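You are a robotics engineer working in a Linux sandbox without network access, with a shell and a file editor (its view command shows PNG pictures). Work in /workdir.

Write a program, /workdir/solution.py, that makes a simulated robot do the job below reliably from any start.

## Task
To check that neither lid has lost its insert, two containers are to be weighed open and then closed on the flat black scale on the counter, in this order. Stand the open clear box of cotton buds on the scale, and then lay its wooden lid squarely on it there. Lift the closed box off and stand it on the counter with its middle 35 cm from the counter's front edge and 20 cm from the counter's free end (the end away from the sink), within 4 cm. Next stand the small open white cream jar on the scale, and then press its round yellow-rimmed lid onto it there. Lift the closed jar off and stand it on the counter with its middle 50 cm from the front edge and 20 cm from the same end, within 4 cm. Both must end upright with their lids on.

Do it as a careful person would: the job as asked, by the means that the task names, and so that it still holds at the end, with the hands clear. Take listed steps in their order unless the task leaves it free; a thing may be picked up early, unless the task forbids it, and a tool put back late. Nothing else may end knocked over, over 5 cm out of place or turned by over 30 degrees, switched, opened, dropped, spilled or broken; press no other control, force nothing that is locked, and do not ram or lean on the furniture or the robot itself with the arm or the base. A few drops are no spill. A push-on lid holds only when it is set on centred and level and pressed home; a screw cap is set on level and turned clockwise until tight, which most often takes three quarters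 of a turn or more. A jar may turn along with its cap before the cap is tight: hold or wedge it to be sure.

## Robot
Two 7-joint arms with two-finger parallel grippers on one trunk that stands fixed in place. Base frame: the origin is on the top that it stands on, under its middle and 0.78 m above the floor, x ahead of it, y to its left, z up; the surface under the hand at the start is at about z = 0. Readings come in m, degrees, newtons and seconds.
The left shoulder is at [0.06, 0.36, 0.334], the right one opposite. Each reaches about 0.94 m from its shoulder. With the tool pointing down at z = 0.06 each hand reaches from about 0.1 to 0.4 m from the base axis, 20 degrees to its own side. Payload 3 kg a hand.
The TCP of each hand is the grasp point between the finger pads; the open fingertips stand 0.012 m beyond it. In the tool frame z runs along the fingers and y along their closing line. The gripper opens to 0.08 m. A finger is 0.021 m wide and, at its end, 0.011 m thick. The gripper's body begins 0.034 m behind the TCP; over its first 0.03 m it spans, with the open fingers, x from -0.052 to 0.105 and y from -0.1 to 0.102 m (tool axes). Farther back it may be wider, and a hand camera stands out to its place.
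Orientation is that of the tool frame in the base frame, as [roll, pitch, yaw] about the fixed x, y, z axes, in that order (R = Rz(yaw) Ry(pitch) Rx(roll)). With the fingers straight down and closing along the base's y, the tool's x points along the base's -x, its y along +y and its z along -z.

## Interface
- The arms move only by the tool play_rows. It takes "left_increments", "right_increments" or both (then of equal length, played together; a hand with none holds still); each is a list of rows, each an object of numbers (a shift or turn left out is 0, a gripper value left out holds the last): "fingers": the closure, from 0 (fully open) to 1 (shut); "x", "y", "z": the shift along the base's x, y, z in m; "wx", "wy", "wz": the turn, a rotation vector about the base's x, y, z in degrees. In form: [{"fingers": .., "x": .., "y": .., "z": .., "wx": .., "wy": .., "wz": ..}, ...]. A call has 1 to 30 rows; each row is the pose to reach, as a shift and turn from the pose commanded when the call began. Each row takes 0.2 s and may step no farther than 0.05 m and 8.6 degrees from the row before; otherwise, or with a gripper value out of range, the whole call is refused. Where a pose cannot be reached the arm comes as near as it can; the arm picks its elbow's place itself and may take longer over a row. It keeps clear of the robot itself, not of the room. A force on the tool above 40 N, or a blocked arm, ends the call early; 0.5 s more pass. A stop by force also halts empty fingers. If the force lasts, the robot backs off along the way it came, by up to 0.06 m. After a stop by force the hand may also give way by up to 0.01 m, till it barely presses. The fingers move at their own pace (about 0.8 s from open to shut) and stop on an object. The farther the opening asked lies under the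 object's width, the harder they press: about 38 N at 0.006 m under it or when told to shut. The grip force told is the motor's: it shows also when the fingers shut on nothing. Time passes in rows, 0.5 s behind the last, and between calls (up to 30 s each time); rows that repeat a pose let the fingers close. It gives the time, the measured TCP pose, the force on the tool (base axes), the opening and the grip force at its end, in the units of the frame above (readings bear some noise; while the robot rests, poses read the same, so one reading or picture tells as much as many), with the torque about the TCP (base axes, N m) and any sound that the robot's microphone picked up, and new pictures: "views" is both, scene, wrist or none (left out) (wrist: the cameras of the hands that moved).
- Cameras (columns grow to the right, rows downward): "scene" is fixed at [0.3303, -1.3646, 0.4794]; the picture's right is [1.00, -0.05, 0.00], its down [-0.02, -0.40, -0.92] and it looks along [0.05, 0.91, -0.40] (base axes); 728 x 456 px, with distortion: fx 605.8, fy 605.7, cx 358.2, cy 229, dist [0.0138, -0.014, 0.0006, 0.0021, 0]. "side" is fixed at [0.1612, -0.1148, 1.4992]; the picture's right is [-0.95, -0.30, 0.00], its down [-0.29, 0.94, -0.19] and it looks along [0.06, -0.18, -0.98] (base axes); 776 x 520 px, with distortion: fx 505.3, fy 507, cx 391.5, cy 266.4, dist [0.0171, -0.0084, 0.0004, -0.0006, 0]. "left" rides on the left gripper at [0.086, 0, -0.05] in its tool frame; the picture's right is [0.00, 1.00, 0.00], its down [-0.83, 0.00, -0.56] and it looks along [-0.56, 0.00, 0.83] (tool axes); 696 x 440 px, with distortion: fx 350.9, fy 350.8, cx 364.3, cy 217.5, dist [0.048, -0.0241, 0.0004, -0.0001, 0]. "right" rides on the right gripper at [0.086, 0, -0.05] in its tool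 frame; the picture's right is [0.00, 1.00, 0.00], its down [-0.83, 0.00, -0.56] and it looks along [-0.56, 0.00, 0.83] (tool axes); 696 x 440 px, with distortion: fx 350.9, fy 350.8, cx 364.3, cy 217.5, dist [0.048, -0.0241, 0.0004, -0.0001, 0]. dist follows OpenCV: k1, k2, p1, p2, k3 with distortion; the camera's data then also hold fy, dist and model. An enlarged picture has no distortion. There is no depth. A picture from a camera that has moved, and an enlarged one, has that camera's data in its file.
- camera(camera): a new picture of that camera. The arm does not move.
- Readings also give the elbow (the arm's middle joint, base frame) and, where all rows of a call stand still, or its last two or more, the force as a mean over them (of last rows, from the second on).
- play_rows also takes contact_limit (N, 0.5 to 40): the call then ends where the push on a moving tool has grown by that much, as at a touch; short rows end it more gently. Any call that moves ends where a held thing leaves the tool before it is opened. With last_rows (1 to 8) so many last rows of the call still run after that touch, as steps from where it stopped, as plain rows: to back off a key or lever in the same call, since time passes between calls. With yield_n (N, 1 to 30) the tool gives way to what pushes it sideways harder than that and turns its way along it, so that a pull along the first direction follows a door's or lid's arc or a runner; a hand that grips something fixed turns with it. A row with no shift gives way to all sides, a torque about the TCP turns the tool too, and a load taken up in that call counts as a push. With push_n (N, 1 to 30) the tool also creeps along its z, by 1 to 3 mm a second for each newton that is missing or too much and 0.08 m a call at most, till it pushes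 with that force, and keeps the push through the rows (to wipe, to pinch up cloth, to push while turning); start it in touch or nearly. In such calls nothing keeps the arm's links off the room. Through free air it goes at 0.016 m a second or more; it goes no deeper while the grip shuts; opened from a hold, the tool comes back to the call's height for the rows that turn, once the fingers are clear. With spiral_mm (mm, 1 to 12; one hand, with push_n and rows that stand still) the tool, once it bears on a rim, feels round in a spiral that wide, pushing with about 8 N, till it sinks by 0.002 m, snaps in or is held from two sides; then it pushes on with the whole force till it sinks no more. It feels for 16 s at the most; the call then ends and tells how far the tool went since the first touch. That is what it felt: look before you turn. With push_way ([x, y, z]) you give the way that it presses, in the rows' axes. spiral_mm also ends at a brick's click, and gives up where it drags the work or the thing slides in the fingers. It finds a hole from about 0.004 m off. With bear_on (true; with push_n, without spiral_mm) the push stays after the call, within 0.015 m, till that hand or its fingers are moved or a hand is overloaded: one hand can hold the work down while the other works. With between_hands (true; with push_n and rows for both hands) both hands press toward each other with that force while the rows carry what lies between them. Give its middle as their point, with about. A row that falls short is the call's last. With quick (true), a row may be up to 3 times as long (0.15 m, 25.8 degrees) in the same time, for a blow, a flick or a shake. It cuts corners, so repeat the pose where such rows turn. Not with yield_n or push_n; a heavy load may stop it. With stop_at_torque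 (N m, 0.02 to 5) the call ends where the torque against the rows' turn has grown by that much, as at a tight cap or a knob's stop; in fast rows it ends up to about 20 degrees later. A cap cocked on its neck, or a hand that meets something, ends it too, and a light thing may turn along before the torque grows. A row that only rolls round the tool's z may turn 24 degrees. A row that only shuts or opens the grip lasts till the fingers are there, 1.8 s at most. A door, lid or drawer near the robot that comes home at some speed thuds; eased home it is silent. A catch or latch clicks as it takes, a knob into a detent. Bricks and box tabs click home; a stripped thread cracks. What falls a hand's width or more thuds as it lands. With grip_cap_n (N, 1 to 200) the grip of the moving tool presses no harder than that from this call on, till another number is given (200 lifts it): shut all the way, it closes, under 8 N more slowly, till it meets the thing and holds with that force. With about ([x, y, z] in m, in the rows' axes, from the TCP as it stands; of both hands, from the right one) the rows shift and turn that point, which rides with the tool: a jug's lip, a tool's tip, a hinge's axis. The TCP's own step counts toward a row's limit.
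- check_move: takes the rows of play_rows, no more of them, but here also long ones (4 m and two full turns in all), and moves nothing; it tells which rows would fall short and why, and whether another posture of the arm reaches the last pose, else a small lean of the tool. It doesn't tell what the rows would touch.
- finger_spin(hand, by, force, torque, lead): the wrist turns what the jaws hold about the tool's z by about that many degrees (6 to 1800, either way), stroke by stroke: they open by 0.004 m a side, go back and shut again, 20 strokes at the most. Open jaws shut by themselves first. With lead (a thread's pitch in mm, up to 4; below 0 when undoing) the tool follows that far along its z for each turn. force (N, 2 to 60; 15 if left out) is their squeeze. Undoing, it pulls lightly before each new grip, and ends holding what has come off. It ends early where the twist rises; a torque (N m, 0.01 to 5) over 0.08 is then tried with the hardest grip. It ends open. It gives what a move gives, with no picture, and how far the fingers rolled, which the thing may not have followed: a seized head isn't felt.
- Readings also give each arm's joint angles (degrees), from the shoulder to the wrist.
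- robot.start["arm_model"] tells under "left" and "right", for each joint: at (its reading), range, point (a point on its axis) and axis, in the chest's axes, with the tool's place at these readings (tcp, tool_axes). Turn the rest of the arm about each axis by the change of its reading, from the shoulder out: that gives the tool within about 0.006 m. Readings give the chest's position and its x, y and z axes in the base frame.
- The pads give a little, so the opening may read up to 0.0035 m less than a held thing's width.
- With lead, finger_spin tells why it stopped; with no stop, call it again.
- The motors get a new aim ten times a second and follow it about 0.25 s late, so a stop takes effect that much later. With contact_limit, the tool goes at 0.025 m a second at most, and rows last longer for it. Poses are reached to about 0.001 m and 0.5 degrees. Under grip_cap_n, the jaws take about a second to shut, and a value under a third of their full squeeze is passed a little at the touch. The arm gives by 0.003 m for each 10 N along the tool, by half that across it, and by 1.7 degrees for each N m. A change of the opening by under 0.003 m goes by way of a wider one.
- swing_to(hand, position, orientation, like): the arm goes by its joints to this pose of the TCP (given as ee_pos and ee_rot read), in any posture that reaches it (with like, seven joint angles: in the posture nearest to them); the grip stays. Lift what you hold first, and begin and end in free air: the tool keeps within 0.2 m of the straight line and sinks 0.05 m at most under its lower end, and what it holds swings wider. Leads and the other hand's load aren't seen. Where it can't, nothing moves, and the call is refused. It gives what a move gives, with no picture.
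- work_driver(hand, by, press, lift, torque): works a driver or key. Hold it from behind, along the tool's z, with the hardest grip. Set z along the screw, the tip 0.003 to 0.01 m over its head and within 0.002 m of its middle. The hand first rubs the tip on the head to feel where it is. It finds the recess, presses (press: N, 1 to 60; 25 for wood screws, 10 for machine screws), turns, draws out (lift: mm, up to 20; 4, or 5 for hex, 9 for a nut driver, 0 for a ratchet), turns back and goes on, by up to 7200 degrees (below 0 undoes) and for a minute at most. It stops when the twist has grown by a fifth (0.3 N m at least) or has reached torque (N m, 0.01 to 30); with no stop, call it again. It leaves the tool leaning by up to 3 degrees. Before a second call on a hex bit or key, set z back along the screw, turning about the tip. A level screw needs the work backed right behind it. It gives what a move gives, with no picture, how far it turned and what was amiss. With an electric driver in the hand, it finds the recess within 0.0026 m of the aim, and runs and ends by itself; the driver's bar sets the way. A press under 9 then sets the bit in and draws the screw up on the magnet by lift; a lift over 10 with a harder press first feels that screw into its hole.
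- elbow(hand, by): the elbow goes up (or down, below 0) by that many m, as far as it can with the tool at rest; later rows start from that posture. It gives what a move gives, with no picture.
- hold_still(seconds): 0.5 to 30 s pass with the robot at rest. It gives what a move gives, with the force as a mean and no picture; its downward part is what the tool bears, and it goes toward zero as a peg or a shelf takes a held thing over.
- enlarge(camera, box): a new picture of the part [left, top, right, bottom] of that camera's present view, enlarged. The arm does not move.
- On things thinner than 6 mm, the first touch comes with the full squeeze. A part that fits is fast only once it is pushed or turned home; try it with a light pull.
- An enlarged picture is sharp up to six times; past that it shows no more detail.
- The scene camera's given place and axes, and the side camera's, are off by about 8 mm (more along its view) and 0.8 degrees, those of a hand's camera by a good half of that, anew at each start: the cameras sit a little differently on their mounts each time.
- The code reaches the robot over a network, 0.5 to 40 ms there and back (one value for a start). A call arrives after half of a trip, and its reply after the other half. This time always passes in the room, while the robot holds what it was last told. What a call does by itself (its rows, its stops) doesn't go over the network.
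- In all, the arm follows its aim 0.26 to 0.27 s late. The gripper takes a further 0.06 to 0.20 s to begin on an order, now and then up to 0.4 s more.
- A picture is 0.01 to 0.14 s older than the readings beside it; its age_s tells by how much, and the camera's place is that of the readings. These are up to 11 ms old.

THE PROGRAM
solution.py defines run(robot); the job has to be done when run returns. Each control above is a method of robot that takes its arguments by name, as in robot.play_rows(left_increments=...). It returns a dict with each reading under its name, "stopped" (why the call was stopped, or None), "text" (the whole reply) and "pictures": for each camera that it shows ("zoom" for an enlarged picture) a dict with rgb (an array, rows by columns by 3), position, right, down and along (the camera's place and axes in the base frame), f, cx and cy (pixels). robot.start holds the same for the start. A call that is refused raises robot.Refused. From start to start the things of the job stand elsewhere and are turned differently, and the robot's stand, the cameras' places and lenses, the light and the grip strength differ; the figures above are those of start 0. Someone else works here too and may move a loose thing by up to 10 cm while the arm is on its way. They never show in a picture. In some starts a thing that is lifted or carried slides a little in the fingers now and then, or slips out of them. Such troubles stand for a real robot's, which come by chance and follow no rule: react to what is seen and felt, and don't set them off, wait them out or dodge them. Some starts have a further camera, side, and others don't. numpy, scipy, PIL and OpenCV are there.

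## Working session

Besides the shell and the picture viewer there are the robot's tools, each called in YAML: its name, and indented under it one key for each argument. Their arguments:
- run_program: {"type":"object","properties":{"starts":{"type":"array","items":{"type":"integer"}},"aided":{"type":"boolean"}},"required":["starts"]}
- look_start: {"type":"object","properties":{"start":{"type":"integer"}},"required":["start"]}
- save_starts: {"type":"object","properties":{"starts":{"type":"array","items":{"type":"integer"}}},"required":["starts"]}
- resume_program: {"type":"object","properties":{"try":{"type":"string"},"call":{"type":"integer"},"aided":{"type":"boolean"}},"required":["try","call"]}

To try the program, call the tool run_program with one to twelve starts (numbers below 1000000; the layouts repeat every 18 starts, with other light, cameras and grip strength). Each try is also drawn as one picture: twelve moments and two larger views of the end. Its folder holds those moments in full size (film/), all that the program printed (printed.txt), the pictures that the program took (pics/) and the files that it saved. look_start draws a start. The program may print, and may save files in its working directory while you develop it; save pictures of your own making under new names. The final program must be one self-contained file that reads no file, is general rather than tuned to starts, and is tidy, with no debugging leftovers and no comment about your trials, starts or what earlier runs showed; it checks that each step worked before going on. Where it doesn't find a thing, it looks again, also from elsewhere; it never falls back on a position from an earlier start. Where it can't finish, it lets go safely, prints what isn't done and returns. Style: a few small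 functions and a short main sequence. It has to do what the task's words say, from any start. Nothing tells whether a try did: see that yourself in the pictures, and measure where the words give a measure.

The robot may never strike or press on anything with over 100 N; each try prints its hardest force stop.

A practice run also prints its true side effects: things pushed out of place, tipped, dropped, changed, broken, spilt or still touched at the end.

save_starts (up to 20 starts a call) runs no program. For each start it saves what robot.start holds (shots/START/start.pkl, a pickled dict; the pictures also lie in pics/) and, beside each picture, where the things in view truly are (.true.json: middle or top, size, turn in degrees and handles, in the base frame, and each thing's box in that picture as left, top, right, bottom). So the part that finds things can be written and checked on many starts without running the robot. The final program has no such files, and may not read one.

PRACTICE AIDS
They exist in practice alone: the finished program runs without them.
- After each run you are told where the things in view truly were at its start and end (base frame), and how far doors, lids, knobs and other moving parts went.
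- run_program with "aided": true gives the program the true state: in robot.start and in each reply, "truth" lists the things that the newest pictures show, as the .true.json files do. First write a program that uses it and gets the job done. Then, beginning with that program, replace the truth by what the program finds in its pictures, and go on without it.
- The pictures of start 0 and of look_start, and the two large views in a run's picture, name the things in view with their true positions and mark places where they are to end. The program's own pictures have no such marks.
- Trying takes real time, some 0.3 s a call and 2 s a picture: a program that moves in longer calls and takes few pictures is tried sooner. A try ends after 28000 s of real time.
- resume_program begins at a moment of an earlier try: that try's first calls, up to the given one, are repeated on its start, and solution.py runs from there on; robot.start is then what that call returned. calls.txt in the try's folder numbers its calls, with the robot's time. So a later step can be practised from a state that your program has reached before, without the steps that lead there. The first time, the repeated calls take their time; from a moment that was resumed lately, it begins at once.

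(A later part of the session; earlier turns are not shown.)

run_program:
  starts: [324,325,326,327,328,329,330,331,332,333,334,335]

```text
start 324: the program ran to its end; ended at 370 s after 191 calls; force stops 0; side effects: none; picture: runs/057_start324/film.png
truly, at the start (base frame, m): cotton bud box middle [0.472, -0.376, 0.02], turned -174.0 degrees; bathroom scale pan top [0.27, -0.572, 0.024], turned 0.0 degrees; cotton bud box lid middle [0.625, -0.608, 0.006], turned -57.0 degrees; bathroom counter top [0.32, -0.215, 0.0], turned 0.0 degrees; body butter jar middle [0.138, -0.136, 0.025], turned 95.0 degrees; tilting mirror glass middle [0.6, 0.03, 0.19], turned to 0.0 degrees (shut 0.0, open 40.0); stand mirror middle [0.6, 0.03, 0.097], turned 0.0 degrees; soap pump middle [0.414, -0.08, 0.165], slid to -0.0 (shut 0.0, open 0.016); toothpaste tube middle [0.63, -0.15, 0.083], turned -90.0 degrees; soap pump collar middle [0.43, -0.08, 0.076], turned 0.0 degrees; lid middle [0.61, -0.29, 0.202], turned -90.0 degrees; soap dispenser middle [0.43, -0.08, 0.068], turned 0.0 degrees; cotton bud middle [0.474, -0.402, 0.006], turned -175.0 degrees; cotton bud middle [0.472, -0.391, 0.006], turned -174.0 degrees; cotton bud middle [0.476, -0.396, 0.006], turned -175.0 degrees; cotton bud middle [0.473, -0.385, 0.006], turned -174.0 degrees
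truly, at the end (base frame, m): cotton bud box middle [0.282, -0.85, 0.02], turned -135.0 degrees; bathroom scale pan top [0.27, -0.572, 0.024], turned 0.0 degrees; cotton bud box lid middle [0.282, -0.849, 0.042], turned 45.0 degrees; bathroom counter top [0.32, -0.215, 0.0], turned 0.0 degrees; body butter jar middle [0.43, -0.847, 0.025], turned 94.0 degrees; ceiling light switch middle [0.51, 0.609, 0.427], turned to 7.0 degrees (shut -7.0, open 7.0); fan switch middle [0.61, 0.609, 0.427], turned to -7.0 degrees (shut -7.0, open 7.0); worn brush head middle [0.6, 0.37, 0.202], turned 0.0 degrees; lid middle [0.61, -0.29, 0.202], turned -90.0 degrees; hair dryer plug middle [0.51, 0.608, 0.17], turned 0.0 degrees; soap pump middle [0.414, -0.08, 0.165], slid to -0.0 (shut 0.0, open 0.016)
truly, parts that move: tilting mirror glass turns from 0 (shut) to 40 (open) degrees: 0 at the start, 0 to 0 on the way, 0 at the end; soap pump slides from 0 (shut) to 16 (open) mm: -0 at the start, -0 to -0 on the way, -0 at the end; ceiling light switch turns from -7 (shut) to 7 (open) degrees: 7 at the start, 7 to 7 on the way, 7 at the end; fan switch turns from -7 (shut) to 7 (open) degrees: -7 at the start, -7 to -7 on the way, -7 at the end; conditioner bottle flip lid turns from 0 (shut) to 150 (open) degrees: -0 at the start, -0 to -0 on the way, -0 at the end; right upper drawer slides from 0 (shut) to 410 (open) mm: 0 at the start, 0 to 0 on the way, 0 at the end; left upper drawer slides from 0 (shut) to 410 (open) mm: 0 at the start, 0 to 0 on the way, 0 at the end; toothbrush button slides from 0 (shut) to 2 (open) mm: -0 at the start, -0 to -0 on the way, -0 at the end
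Both containers were weighed open and closed, and stand shut at their places.

start 325: the program ran to its end; ended at 374 s after 237 calls; force stops 0; side effects: none; picture: runs/057_start325/film.png
truly, at the start (base frame, m): cotton bud box middle [0.426, 0.226, 0.02], turned -157.0 degrees; bathroom scale pan top [0.27, 0.028, 0.024], turned 0.0 degrees; cotton bud box lid middle [0.5, 0.092, 0.006], turned -108.0 degrees; bathroom counter top [0.32, 0.385, 0.0], turned 0.0 degrees; body butter jar middle [0.017, 0.18, 0.025], turned -167.0 degrees; lid middle [0.61, 0.31, 0.202], turned -90.0 degrees; mouthwash bottle middle [0.61, 0.31, 0.107], turned -90.0 degrees; conditioner bottle flip lid middle [0.61, -0.16, 0.2], turned to -0.0 degrees (shut 0.0, open 150.0); tumbler middle [0.5, 0.4, 0.046], turned -90.0 degrees; toothpaste tube middle [0.63, 0.45, 0.083], turned -90.0 degrees; conditioner bottle middle [0.61, -0.16, 0.097], turned -90.0 degrees; soap pump middle [0.414, 0.52, 0.165], slid to -0.0 (shut 0.0, open 0.016); soap pump collar middle [0.43, 0.52, 0.076], turned 0.0 degrees; cotton bud middle [0.422, 0.24, 0.006], turned -157.0 degrees; cotton bud middle [0.416, 0.25, 0.006], turned -157.0 degrees; cotton bud middle [0.423, 0.234, 0.006], turned -157.0 degrees
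truly, at the end (base frame, m): cotton bud box middle [0.285, -0.252, 0.02], turned 135.0 degrees; bathroom scale pan top [0.27, 0.028, 0.024], turned 0.0 degrees; cotton bud box lid middle [0.284, -0.251, 0.042], turned 135.0 degrees; bathroom counter top [0.32, 0.385, 0.0], turned 0.0 degrees; body butter jar middle [0.437, -0.252, 0.025], turned 104.0 degrees; soap pump middle [0.414, 0.52, 0.165], slid to -0.0 (shut 0.0, open 0.016); lid middle [0.61, 0.31, 0.202], turned -90.0 degrees; soap pump collar middle [0.43, 0.52, 0.076], turned 0.0 degrees
truly, parts that move: conditioner bottle flip lid turns from 0 (shut) to 150 (open) degrees: -0 at the start, -0 to -0 on the way, -0 at the end; soap pump slides from 0 (shut) to 16 (open) mm: -0 at the start, -0 to -0 on the way, -0 at the end; tilting mirror glass turns from 0 (shut) to 40 (open) degrees: 0 at the start, 0 to 0 on the way, 0 at the end
Both containers were weighed open and closed, and stand shut at their places.

start 326: the program ran to its end; ended at 471 s after 239 calls; force stops 0; side effects: none; picture: runs/057_start326/film.png
truly, at the start (base frame, m): cotton bud box middle [0.475, 0.11, 0.02], turned 0.0 degrees; bathroom scale pan top [0.27, -0.072, 0.024], turned 0.0 degrees; cotton bud box lid middle [0.643, -0.014, 0.006], turned -104.0 degrees; bathroom counter top [0.32, 0.285, 0.0], turned 0.0 degrees; body butter jar middle [0.173, 0.153, 0.025], turned 118.0 degrees; lid middle [0.61, 0.21, 0.202], turned -90.0 degrees; conditioner bottle flip lid middle [0.61, -0.26, 0.2], turned to -0.0 degrees (shut 0.0, open 150.0); mouthwash bottle middle [0.61, 0.21, 0.107], turned -90.0 degrees; conditioner bottle middle [0.61, -0.26, 0.097], turned -90.0 degrees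; lid middle [0.51, -0.16, 0.005], turned 0.0 degrees; tumbler middle [0.5, 0.3, 0.046], turned -90.0 degrees; soap pump middle [0.414, 0.42, 0.165], slid to -0.0 (shut 0.0, open 0.016); toothpaste tube middle [0.63, 0.35, 0.083], turned -90.0 degrees; cotton bud middle [0.475, 0.136, 0.006], turned 0.0 degrees; cotton bud middle [0.473, 0.13, 0.006], turned 0.0 degrees; cotton bud middle [0.477, 0.124, 0.006], turned 0.0 degrees
truly, at the end (base frame, m): cotton bud box middle [0.286, -0.348, 0.02], turned -60.0 degrees; bathroom scale pan top [0.27, -0.072, 0.024], turned 0.0 degrees; cotton bud box lid middle [0.286, -0.347, 0.042], turned -60.0 degrees; bathroom counter top [0.32, 0.285, 0.0], turned 0.0 degrees; body butter jar middle [0.435, -0.351, 0.025], turned 118.0 degrees; soap pump middle [0.414, 0.42, 0.165], slid to -0.0 (shut 0.0, open 0.016); soap pump collar middle [0.43, 0.42, 0.076], turned 0.0 degrees; conditioner bottle flip lid middle [0.61, -0.26, 0.2], turned to -0.0 degrees (shut 0.0, open 150.0); tilting mirror glass middle [0.6, 0.53, 0.19], turned to 0.0 degrees (shut 0.0, open 40.0); lid middle [0.61, 0.21, 0.202], turned -90.0 degrees; soap dispenser middle [0.43, 0.42, 0.068], turned 0.0 degrees; lid middle [0.435, -0.351, 0.048], turned 0.0 degrees
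truly, parts that move: conditioner bottle flip lid turns from 0 (shut) to 150 (open) degrees: -0 at the start, -0 to -0 on the way, -0 at the end; soap pump slides from 0 (shut) to 16 (open) mm: -0 at the start, -0 to -0 on the way, -0 at the end; tilting mirror glass turns from 0 (shut) to 40 (open) degrees: 0 at the start, 0 to 0 on the way, 0 at the end
Looking again: the wooden lid was not under the fingers.
Both containers were weighed open and closed, and stand shut at their places.

start 327: the program ran to its end; ended at 347 s after 170 calls; force stops 0; side effects: none; picture: runs/057_start327/film.png
truly, at the start (base frame, m): cotton bud box middle [0.475, -0.49, 0.02], turned 0.0 degrees; bathroom scale pan top [0.27, -0.672, 0.024], turned 0.0 degrees; cotton bud box lid middle [0.631, -0.677, 0.006], turned 164.0 degrees; bathroom counter top [0.32, -0.315, 0.0], turned 0.0 degrees; body butter jar middle [0.111, -0.226, 0.025], turned -30.0 degrees; tilting mirror glass middle [0.6, -0.07, 0.19], turned to 0.0 degrees (shut 0.0, open 40.0); soap pump middle [0.414, -0.18, 0.165], slid to -0.0 (shut 0.0, open 0.016); soap pump collar middle [0.43, -0.18, 0.076], turned 0.0 degrees; cotton bud middle [0.475, -0.516, 0.006], turned 0.0 degrees; lid middle [0.61, -0.39, 0.202], turned -90.0 degrees; cotton bud middle [0.473, -0.504, 0.006], turned 0.0 degrees; cotton bud middle [0.477, -0.51, 0.006], turned 0.0 degrees; cotton bud middle [0.475, -0.499, 0.006], turned 0.0 degrees; cotton bud middle [0.477, -0.493, 0.006], turned 0.0 degrees; cotton bud middle [0.473, -0.487, 0.006], turned 0.0 degrees; cotton bud middle [0.475, -0.481, 0.006], turned 0.0 degrees
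truly, at the end (base frame, m): cotton bud box middle [0.288, -0.948, 0.02], turned 30.0 degrees; bathroom scale pan top [0.27, -0.672, 0.024], turned 0.0 degrees; cotton bud box lid middle [0.289, -0.947, 0.042], turned -150.0 degrees; bathroom counter top [0.32, -0.315, 0.0], turned 0.0 degrees; body butter jar middle [0.437, -0.948, 0.025], turned -60.0 degrees; hair dryer plug middle [0.51, 0.508, 0.17], turned 0.0 degrees; soap pump middle [0.414, -0.18, 0.165], slid to -0.0 (shut 0.0, open 0.016); lid middle [0.61, -0.39, 0.202], turned -90.0 degrees; worn brush head middle [0.6, 0.27, 0.202], turned 0.0 degrees; soap pump collar middle [0.43, -0.18, 0.076], turned 0.0 degrees; toothbrush charger plug middle [0.63, 0.508, 0.17], turned 0.0 degrees
truly, parts that move: tilting mirror glass turns from 0 (shut) to 40 (open) degrees: 0 at the start, 0 to 0 on the way, 0 at the end; soap pump slides from 0 (shut) to 16 (open) mm: -0 at the start, -0 to -0 on the way, -0 at the end; conditioner bottle flip lid turns from 0 (shut) to 150 (open) degrees: -0 at the start, -0 to -0 on the way, -0 at the end; left upper drawer slides from 0 (shut) to 410 (open) mm: 0 at the start, 0 to 0 on the way, 0 at the end; right upper drawer slides from 0 (shut) to 410 (open) mm: 0 at the start, 0 to 0 on the way, 0 at the end
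Both containers were weighed open and closed, and stand shut at their places.

start 328: the program ran to its end; ended at 375 s after 204 calls; force stops 0; side effects: none; picture: runs/057_start328/film.png
truly, at the start (base frame, m): cotton bud box middle [0.409, 0.175, 0.02], turned -100.0 degrees; bathroom scale pan top [0.27, -0.022, 0.024], turned 0.0 degrees; cotton bud box lid middle [0.598, -0.003, 0.006], turned -2.0 degrees; bathroom counter top [0.32, 0.335, 0.0], turned 0.0 degrees; body butter jar middle [0.198, 0.163, 0.025], turned -2.0 degrees; lid middle [0.61, 0.26, 0.202], turned -90.0 degrees; conditioner bottle flip lid middle [0.61, -0.21, 0.2], turned to -0.0 degrees (shut 0.0, open 150.0); mouthwash bottle middle [0.61, 0.26, 0.107], turned -90.0 degrees; conditioner bottle middle [0.61, -0.21, 0.097], turned -90.0 degrees; toothpaste tube middle [0.63, 0.4, 0.083], turned -90.0 degrees; tumbler middle [0.5, 0.35, 0.046], turned -90.0 degrees; cotton bud middle [0.435, 0.17, 0.006], turned -100.0 degrees; cotton bud middle [0.429, 0.173, 0.006], turned -101.0 degrees; cotton bud middle [0.423, 0.171, 0.006], turned -100.0 degrees; cotton bud middle [0.418, 0.173, 0.006], turned -100.0 degrees; cotton bud middle [0.412, 0.176, 0.006], turned -100.0 degrees
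truly, at the end (base frame, m): cotton bud box middle [0.284, -0.296, 0.02], turned -76.0 degrees; bathroom scale pan top [0.27, -0.022, 0.024], turned 0.0 degrees; cotton bud box lid middle [0.284, -0.296, 0.042], turned -76.0 degrees; bathroom counter top [0.32, 0.335, 0.0], turned 0.0 degrees; body butter jar middle [0.435, -0.297, 0.025], turned -2.0 degrees; soap pump middle [0.414, 0.47, 0.165], slid to -0.0 (shut 0.0, open 0.016); soap pump collar middle [0.43, 0.47, 0.076], turned 0.0 degrees; lid middle [0.61, 0.26, 0.202], turned -90.0 degrees; conditioner bottle flip lid middle [0.61, -0.21, 0.2], turned to -0.0 degrees (shut 0.0, open 150.0); tilting mirror glass middle [0.6, 0.58, 0.19], turned to 0.0 degrees (shut 0.0, open 40.0); soap dispenser middle [0.43, 0.47, 0.068], turned 0.0 degrees
truly, parts that move: conditioner bottle flip lid turns from 0 (shut) to 150 (open) degrees: -0 at the start, -0 to -0 on the way, -0 at the end; soap pump slides from 0 (shut) to 16 (open) mm: -0 at the start, -0 to -0 on the way, -0 at the end; tilting mirror glass turns from 0 (shut) to 40 (open) degrees: 0 at the start, 0 to 0 on the way, 0 at the end
Both containers were weighed open and closed, and stand shut at their places.

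start 329: the program ran to its end; ended at 354 s after 192 calls; force stops 0; side effects: none; picture: runs/057_start329/film.png
truly, at the start (base frame, m): cotton bud box middle [0.475, 0.16, 0.02], turned 0.0 degrees; bathroom scale pan top [0.27, -0.022, 0.024], turned 0.0 degrees; cotton bud box lid middle [0.537, 0.054, 0.006], turned -177.0 degrees; body butter jar middle [0.265, 0.18, 0.025], turned -133.0 degrees; lid middle [0.61, 0.26, 0.202], turned -90.0 degrees; conditioner bottle flip lid middle [0.61, -0.21, 0.2], turned to -0.0 degrees (shut 0.0, open 150.0); mouthwash bottle middle [0.61, 0.26, 0.107], turned -90.0 degrees; conditioner bottle middle [0.61, -0.21, 0.097], turned -90.0 degrees; toothpaste tube middle [0.63, 0.4, 0.083], turned -90.0 degrees; tumbler middle [0.5, 0.35, 0.046], turned -90.0 degrees; soap pump middle [0.414, 0.47, 0.165], slid to -0.0 (shut 0.0, open 0.016); lid middle [0.51, -0.11, 0.005], turned 0.0 degrees; soap pump collar middle [0.43, 0.47, 0.076], turned 0.0 degrees; cotton bud middle [0.475, 0.186, 0.006], turned 0.0 degrees; cotton bud middle [0.473, 0.18, 0.006], turned 0.0 degrees; cotton bud middle [0.477, 0.174, 0.006], turned 0.0 degrees
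truly, at the end (base frame, m): cotton bud box middle [0.284, -0.299, 0.02], turned -31.0 degrees; bathroom scale pan top [0.27, -0.022, 0.024], turned 0.0 degrees; cotton bud box lid middle [0.284, -0.301, 0.042], turned 149.0 degrees; bathroom counter top [0.32, 0.335, 0.0], turned 0.0 degrees; body butter jar middle [0.436, -0.3, 0.025], turned -133.0 degrees; soap pump middle [0.414, 0.47, 0.165], slid to -0.0 (shut 0.0, open 0.016); soap pump collar middle [0.43, 0.47, 0.076], turned 0.0 degrees; lid middle [0.61, 0.26, 0.202], turned -90.0 degrees; conditioner bottle flip lid middle [0.61, -0.21, 0.2], turned to -0.0 degrees (shut 0.0, open 150.0); soap dispenser middle [0.43, 0.47, 0.068], turned 0.0 degrees
truly, parts that move: conditioner bottle flip lid turns from 0 (shut) to 150 (open) degrees: -0 at the start, -0 to -0 on the way, -0 at the end; soap pump slides from 0 (shut) to 16 (open) mm: -0 at the start, -0 to -0 on the way, -0 at the end; tilting mirror glass turns from 0 (shut) to 40 (open) degrees: 0 at the start, 0 to 0 on the way, 0 at the end
Both containers were weighed open and closed, and stand shut at their places.

start 330: the program ran to its end; ended at 507 s after 256 calls; force stops 0; side effects: none; picture: runs/057_start330/film.png
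truly, at the start (base frame, m): cotton bud box middle [0.493, -0.383, 0.02], turned -21.0 degrees; bathroom scale pan top [0.27, -0.572, 0.024], turned 0.0 degrees; cotton bud box lid middle [0.483, -0.549, 0.006], turned -90.0 degrees; bathroom counter top [0.32, -0.215, 0.0], turned 0.0 degrees; body butter jar middle [0.054, -0.15, 0.025], turned 120.0 degrees; tilting mirror glass middle [0.6, 0.03, 0.19], turned to 0.0 degrees (shut 0.0, open 40.0); soap pump middle [0.414, -0.08, 0.165], slid to -0.0 (shut 0.0, open 0.016); soap pump collar middle [0.43, -0.08, 0.076], turned 0.0 degrees; lid middle [0.61, -0.29, 0.202], turned -90.0 degrees; toothpaste tube middle [0.63, -0.15, 0.083], turned -90.0 degrees; soap dispenser middle [0.43, -0.08, 0.068], turned 0.0 degrees; stand mirror middle [0.6, 0.03, 0.097], turned 0.0 degrees; tumbler middle [0.5, -0.2, 0.046], turned -90.0 degrees; mouthwash bottle middle [0.61, -0.29, 0.107], turned -90.0 degrees; bathroom scale middle [0.27, -0.59, 0.012], turned 0.0 degrees; cotton bud middle [0.483, -0.407, 0.006], turned -21.0 degrees
truly, at the end (base frame, m): cotton bud box middle [0.29, -0.849, 0.02], turned -134.0 degrees; bathroom scale pan top [0.27, -0.572, 0.024], turned 0.0 degrees; cotton bud box lid middle [0.29, -0.852, 0.042], turned -134.0 degrees; bathroom counter top [0.32, -0.215, 0.0], turned 0.0 degrees; body butter jar middle [0.435, -0.849, 0.025], turned 60.0 degrees; ceiling light switch middle [0.51, 0.609, 0.427], turned to 7.0 degrees (shut -7.0, open 7.0); mirror light switch middle [0.56, 0.609, 0.427], turned to 7.0 degrees (shut -7.0, open 7.0); fan switch middle [0.61, 0.609, 0.427], turned to -7.0 degrees (shut -7.0, open 7.0); worn brush head middle [0.6, 0.37, 0.202], turned 0.0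 degrees; lid middle [0.61, -0.29, 0.202], turned -90.0 degrees; hair dryer plug middle [0.51, 0.608, 0.17], turned 0.0 degrees; soap pump middle [0.414, -0.08, 0.165], slid to -0.0 (shut 0.0, open 0.016)
truly, parts that move: tilting mirror glass turns from 0 (shut) to 40 (open) degrees: 0 at the start, 0 to 0 on the way, 0 at the end; soap pump slides from 0 (shut) to 16 (open) mm: -0 at the start, -0 to -0 on the way, -0 at the end; conditioner bottle flip lid turns from 0 (shut) to 150 (open) degrees: -0 at the start, -0 to -0 on the way, -0 at the end; ceiling light switch turns from -7 (shut) to 7 (open) degrees: 7 at the start, 7 to 7 on the way, 7 at the end; toothbrush button slides from 0 (shut) to 2 (open) mm: -0 at the start, -0 to -0 on the way, -0 at the end; right upper drawer slides from 0 (shut) to 410 (open) mm: 0 at the start, 0 to 0 on the way, 0 at the end; left upper drawer slides from 0 (shut) to 410 (open) mm: 0 at the start, 0 to 0 on the way, 0 at the end; mirror light switch turns from -7 (shut) to 7 (open) degrees: 7 at the start, 7 to 7 on the way, 7 at the end
Looking again: the right hand did not arrive: out of reach.
Looking again: a finger met something beside the wooden lid.
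Both containers were weighed open and closed, and stand shut at their places.

start 331: the program ran to its end; ended at 394 s after 225 calls; force stops 0; side effects: none; picture: runs/057_start331/film.png
truly, at the start (base frame, m): cotton bud box middle [0.475, 0.21, 0.02], turned 0.0 degrees; bathroom scale pan top [0.27, 0.028, 0.024], turned 0.0 degrees; cotton bud box lid middle [0.599, 0.141, 0.006], turned -51.0 degrees; bathroom counter top [0.32, 0.385, 0.0], turned 0.0 degrees; body butter jar middle [0.174, 0.247, 0.025], turned -142.0 degrees; conditioner bottle flip lid middle [0.61, -0.16, 0.2], turned to -0.0 degrees (shut 0.0, open 150.0); conditioner bottle middle [0.61, -0.16, 0.097], turned -90.0 degrees; lid middle [0.61, 0.31, 0.202], turned -90.0 degrees; lid middle [0.51, -0.06, 0.005], turned 0.0 degrees; soap pump middle [0.414, 0.52, 0.165], slid to -0.0 (shut 0.0, open 0.016); mouthwash bottle middle [0.61, 0.31, 0.107], turned -90.0 degrees; soap pump collar middle [0.43, 0.52, 0.076], turned 0.0 degrees; tumbler middle [0.5, 0.4, 0.046], turned -90.0 degrees; succulent middle [0.635, -0.36, 0.053], turned -90.0 degrees; cotton bud middle [0.475, 0.236, 0.006], turned 0.0 degrees; cotton bud middle [0.473, 0.23, 0.006], turned 0.0 degrees
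truly, at the end (base frame, m): cotton bud box middle [0.28, -0.245, 0.02], turned -30.0 degrees; bathroom scale pan top [0.27, 0.028, 0.024], turned 0.0 degrees; cotton bud box lid middle [0.281, -0.246, 0.042], turned -30.0 degrees; bathroom counter top [0.32, 0.385, 0.0], turned 0.0 degrees; body butter jar middle [0.431, -0.248, 0.025], turned -142.0 degrees; lid middle [0.61, 0.31, 0.202], turned -90.0 degrees
truly, parts that move: conditioner bottle flip lid turns from 0 (shut) to 150 (open) degrees: -0 at the start, -0 to -0 on the way, -0 at the end; soap pump slides from 0 (shut) to 16 (open) mm: -0 at the start, -0 to -0 on the way, -0 at the end; tilting mirror glass turns from 0 (shut) to 40 (open) degrees: 0 at the start, 0 to 0 on the way, 0 at the end
Both containers were weighed open and closed, and stand shut at their places.

start 332: the program ran to its end; ended at 396 s after 224 calls; force stops 0; side effects: none; picture: runs/057_start332/film.png
truly, at the start (base frame, m): cotton bud box middle [0.475, 0.11, 0.02], turned 0.0 degrees; bathroom scale pan top [0.27, -0.072, 0.024], turned 0.0 degrees; cotton bud box lid middle [0.617, -0.025, 0.006], turned 47.0 degrees; bathroom counter top [0.32, 0.285, 0.0], turned 0.0 degrees; body butter jar middle [0.074, 0.224, 0.025], turned 120.0 degrees; lid middle [0.61, 0.21, 0.202], turned -90.0 degrees; conditioner bottle flip lid middle [0.61, -0.26, 0.2], turned to -0.0 degrees (shut 0.0, open 150.0); mouthwash bottle middle [0.61, 0.21, 0.107], turned -90.0 degrees; conditioner bottle middle [0.61, -0.26, 0.097], turned -90.0 degrees; succulent middle [0.635, -0.46, 0.053], turned -90.0 degrees; cotton bud middle [0.475, 0.136, 0.006], turned 0.0 degrees; cotton bud middle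 [0.477, 0.124, 0.006], turned 0.0 degrees; cotton bud middle [0.473, 0.13, 0.006], turned 0.0 degrees; cotton bud middle [0.475, 0.119, 0.006], turned 0.0 degrees; tumbler middle [0.5, 0.3, 0.046], turned -90.0 degrees; cotton bud middle [0.477, 0.107, 0.006], turned 0.0 degrees
truly, at the end (base frame, m): cotton bud box middle [0.287, -0.347, 0.02], turned -61.0 degrees; bathroom scale pan top [0.27, -0.072, 0.024], turned 0.0 degrees; cotton bud box lid middle [0.286, -0.346, 0.042], turned -60.0 degrees; bathroom counter top [0.32, 0.285, 0.0], turned 0.0 degrees; body butter jar middle [0.436, -0.346, 0.025], turned 119.0 degrees; soap pump middle [0.414, 0.42, 0.165], slid to -0.0 (shut 0.0, open 0.016); conditioner bottle flip lid middle [0.61, -0.26, 0.2], turned to -0.0 degrees (shut 0.0, open 150.0); tilting mirror glass middle [0.6, 0.53, 0.19], turned to 0.0 degrees (shut 0.0, open 40.0); lid middle [0.61, 0.21, 0.202], turned -90.0 degrees; soap dispenser middle [0.43, 0.42, 0.068], turned 0.0 degrees; lid middle [0.436, -0.346, 0.048], turned 6.0 degrees
truly, parts that move: conditioner bottle flip lid turns from 0 (shut) to 150 (open) degrees: -0 at the start, -0 to -0 on the way, -0 at the end; soap pump slides from 0 (shut) to 16 (open) mm: -0 at the start, -0 to -0 on the way, -0 at the end; tilting mirror glass turns from 0 (shut) to 40 (open) degrees: 0 at the start, 0 to 0 on the way, 0 at the end; right upper drawer slides from 0 (shut) to 410 (open) mm: 0 at the start, 0 to 0 on the way, 0 at the end; right lower drawer slides from 0 (shut) to 410 (open) mm: 0 at the start, 0 to 0 on the way, 0 at the end; left upper drawer slides from 0 (shut) to 410 (open) mm: 0 at the start, 0 to 0 on the way, 0 at the end
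Both containers were weighed open and closed, and stand shut at their places.

start 333: the program ran to its end; ended at 486 s after 246 calls; force stops 0; side effects: none; picture: runs/057_start333/film.png
truly, at the start (base frame, m): cotton bud box middle [0.475, 0.11, 0.02], turned 0.0 degrees; bathroom scale pan top [0.27, -0.072, 0.024], turned 0.0 degrees; cotton bud box lid middle [0.618, 0.021, 0.006], turned 46.0 degrees; bathroom counter top [0.32, 0.285, 0.0], turned 0.0 degrees; body butter jar middle [0.105, 0.222, 0.025], turned 25.0 degrees; lid middle [0.61, 0.21, 0.202], turned -90.0 degrees; conditioner bottle flip lid middle [0.61, -0.26, 0.2], turned to -0.0 degrees (shut 0.0, open 150.0); conditioner bottle middle [0.61, -0.26, 0.097], turned -90.0 degrees; mouthwash bottle middle [0.61, 0.21, 0.107], turned -90.0 degrees; lid middle [0.51, -0.16, 0.005], turned 0.0 degrees; soap pump middle [0.414, 0.42, 0.165], slid to -0.0 (shut 0.0, open 0.016); toothpaste tube middle [0.63, 0.35, 0.083], turned -90.0 degrees; tumbler middle [0.5, 0.3, 0.046], turned -90.0 degrees; soap pump collar middle [0.43, 0.42, 0.076], turned 0.0 degrees; tilting mirror glass middle [0.6, 0.53, 0.19], turned to 0.0 degrees (shut 0.0, open 40.0); succulent middle [0.635, -0.46, 0.053], turned -90.0 degrees
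truly, at the end (base frame, m): cotton bud box middle [0.285, -0.349, 0.02], turned -74.0 degrees; bathroom scale pan top [0.27, -0.072, 0.024], turned 0.0 degrees; cotton bud box lid middle [0.286, -0.346, 0.042], turned -73.0 degrees; bathroom counter top [0.32, 0.285, 0.0], turned 0.0 degrees; body butter jar middle [0.434, -0.35, 0.025], turned 69.0 degrees; soap pump middle [0.414, 0.42, 0.165], slid to -0.0 (shut 0.0, open 0.016); soap pump collar middle [0.43, 0.42, 0.076], turned 0.0 degrees; conditioner bottle flip lid middle [0.61, -0.26, 0.2], turned to -0.0 degrees (shut 0.0, open 150.0); tilting mirror glass middle [0.6, 0.53, 0.19], turned to 0.0 degrees (shut 0.0, open 40.0); lid middle [0.61, 0.21, 0.202], turned -90.0 degrees; soap dispenser middle [0.43, 0.42, 0.068], turned 0.0 degrees; lid middle [0.434, -0.35, 0.048], turned 0.0 degrees
truly, parts that move: conditioner bottle flip lid turns from 0 (shut) to 150 (open) degrees: -0 at the start, -0 to -0 on the way, -0 at the end; soap pump slides from 0 (shut) to 16 (open) mm: -0 at the start, -0 to -0 on the way, -0 at the end; tilting mirror glass turns from 0 (shut) to 40 (open) degrees: 0 at the start, 0 to 0 on the way, 0 at the end
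Looking again: the wooden lid was not under the fingers.
Both containers were weighed open and closed, and stand shut at their places.

start 334: the program ran to its end; ended at 529 s after 252 calls; force stops 0; side effects: none; picture: runs/057_start334/film.png
truly, at the start (base frame, m): cotton bud box middle [0.475, 0.11, 0.02], turned 0.0 degrees; bathroom scale pan top [0.27, -0.072, 0.024], turned 0.0 degrees; cotton bud box lid middle [0.617, -0.058, 0.006], turned 159.0 degrees; bathroom counter top [0.32, 0.285, 0.0], turned 0.0 degrees; body butter jar middle [0.159, 0.174, 0.025], turned -179.0 degrees; conditioner bottle flip lid middle [0.61, -0.26, 0.2], turned to -0.0 degrees (shut 0.0, open 150.0); lid middle [0.61, 0.21, 0.202], turned -90.0 degrees; conditioner bottle middle [0.61, -0.26, 0.097], turned -90.0 degrees; mouthwash bottle middle [0.61, 0.21, 0.107], turned -90.0 degrees; lid middle [0.51, -0.16, 0.005], turned 0.0 degrees; succulent middle [0.635, -0.46, 0.053], turned -90.0 degrees; cotton bud middle [0.477, 0.124, 0.006], turned 0.0 degrees; cotton bud middle [0.475, 0.136, 0.006], turned 0.0 degrees; cotton bud middle [0.473, 0.13, 0.006], turned 0.0 degrees; cotton bud middle [0.475, 0.119, 0.006], turned 0.0 degrees; cotton bud middle [0.477, 0.107, 0.006], turned 0.0 degrees
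truly, at the end (base frame, m): cotton bud box middle [0.288, -0.351, 0.02], turned -31.0 degrees; bathroom scale pan top [0.27, -0.072, 0.024], turned 0.0 degrees; cotton bud box lid middle [0.289, -0.351, 0.042], turned 149.0 degrees; bathroom counter top [0.32, 0.285, 0.0], turned 0.0 degrees; body butter jar middle [0.438, -0.352, 0.025], turned -176.0 degrees; soap pump middle [0.414, 0.42, 0.165], slid to -0.0 (shut 0.0, open 0.016); soap pump collar middle [0.43, 0.42, 0.076], turned 0.0 degrees; conditioner bottle flip lid middle [0.61, -0.26, 0.2], turned to -0.0 degrees (shut 0.0, open 150.0); tilting mirror glass middle [0.6, 0.53, 0.19], turned to 0.0 degrees (shut 0.0, open 40.0); lid middle [0.61, 0.21, 0.202], turned -90.0 degrees; soap dispenser middle [0.43, 0.42, 0.068], turned 0.0 degrees; lid middle [0.438, -0.352, 0.048], turned 11.0 degrees
truly, parts that move: conditioner bottle flip lid turns from 0 (shut) to 150 (open) degrees: -0 at the start, -0 to -0 on the way, -0 at the end; soap pump slides from 0 (shut) to 16 (open) mm: -0 at the start, -0 to -0 on the way, -0 at the end; tilting mirror glass turns from 0 (shut) to 40 (open) degrees: 0 at the start, 0 to 0 on the way, 0 at the end
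Looking again: the left hand lost what it held.
Both containers were weighed open and closed, and stand shut at their places.

start 335: the program ran to its end; ended at 508 s after 385 calls; force stops 0; side effects: none; picture: runs/057_start335/film.png
truly, at the start (base frame, m): cotton bud box middle [0.468, 0.125, 0.02], turned 24.0 degrees; bathroom scale pan top [0.27, -0.072, 0.024], turned 0.0 degrees; cotton bud box lid middle [0.491, -0.031, 0.006], turned -152.0 degrees; bathroom counter top [0.32, 0.285, 0.0], turned 0.0 degrees; body butter jar middle [0.024, 0.136, 0.025], turned -99.0 degrees; lid middle [0.61, 0.21, 0.202], turned -90.0 degrees; conditioner bottle flip lid middle [0.61, -0.26, 0.2], turned to -0.0 degrees (shut 0.0, open 150.0); mouthwash bottle middle [0.61, 0.21, 0.107], turned -90.0 degrees; conditioner bottle middle [0.61, -0.26, 0.097], turned -90.0 degrees; toothpaste tube middle [0.63, 0.35, 0.083], turned -90.0 degrees; lid middle [0.51, -0.16, 0.005], turned 0.0 degrees; tumbler middle [0.5, 0.3, 0.046], turned -90.0 degrees; soap pump middle [0.414, 0.42, 0.165], slid to -0.0 (shut 0.0, open 0.016); tilting mirror glass middle [0.6, 0.53, 0.19], turned to 0.0 degrees (shut 0.0, open 40.0); succulent middle [0.635, -0.46, 0.053], turned -90.0 degrees; soap pump collar middle [0.43, 0.42, 0.076], turned 0.0 degrees
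truly, at the end (base frame, m): cotton bud box middle [0.291, -0.343, 0.02], turned -31.0 degrees; bathroom scale pan top [0.27, -0.072, 0.024], turned 0.0 degrees; cotton bud box lid middle [0.289, -0.344, 0.042], turned 149.0 degrees; bathroom counter top [0.32, 0.285, 0.0], turned 0.0 degrees; body butter jar middle [0.439, -0.345, 0.025], turned -98.0 degrees; soap pump middle [0.414, 0.42, 0.165], slid to -0.0 (shut 0.0, open 0.016); soap pump collar middle [0.43, 0.42, 0.076], turned 0.0 degrees; conditioner bottle flip lid middle [0.61, -0.26, 0.2], turned to -0.0 degrees (shut 0.0, open 150.0); tilting mirror glass middle [0.6, 0.53, 0.19], turned to 0.0 degrees (shut 0.0, open 40.0); lid middle [0.61, 0.21, 0.202], turned -90.0 degrees; soap dispenser middle [0.43, 0.42, 0.068], turned 0.0 degrees; lid middle [0.439, -0.345, 0.048], turned 0.0 degrees
truly, parts that move: conditioner bottle flip lid turns from 0 (shut) to 150 (open) degrees: -0 at the start, -0 to -0 on the way, -0 at the end; soap pump slides from 0 (shut) to 16 (open) mm: -0 at the start, -0 to -0 on the way, -0 at the end; tilting mirror glass turns from 0 (shut) to 40 (open) degrees: 0 at the start, 0 to 0 on the way, 0 at the end; right upper drawer slides from 0 (shut) to 410 (open) mm: 0 at the start, 0 to 0 on the way, 0 at the end
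Looking again: no hand has a free way to move the jar.
Both containers were weighed open and closed, and stand shut at their places.
```

```bash
cd /workdir; cat > ends.py <<'EOF'
import sys, glob
from PIL import Image, ImageDraw
run=sys.argv[1]; ims=[]
for s in sys.argv[2:]:
    f=sorted(glob.glob(f'runs/{run}_start{s}/film/*.png'))[-1]
    im=Image.open(f).convert('RGB')
    ImageDraw.Draw(im).text((5,5),str(s),fill=(255,0,0))
    ims.append(im)
w,h=ims[0].size
M=Image.new('RGB',(w*2,h*((len(ims)+1)//2)))
for i,im in enumerate(ims): M.paste(im.resize((w,h)),((i%2)*w,(i//2)*h))
M.save('v/m.png')
EOF
python ends.py 057 324 325 327 328 329 330 331
```

```text
(no output)
```

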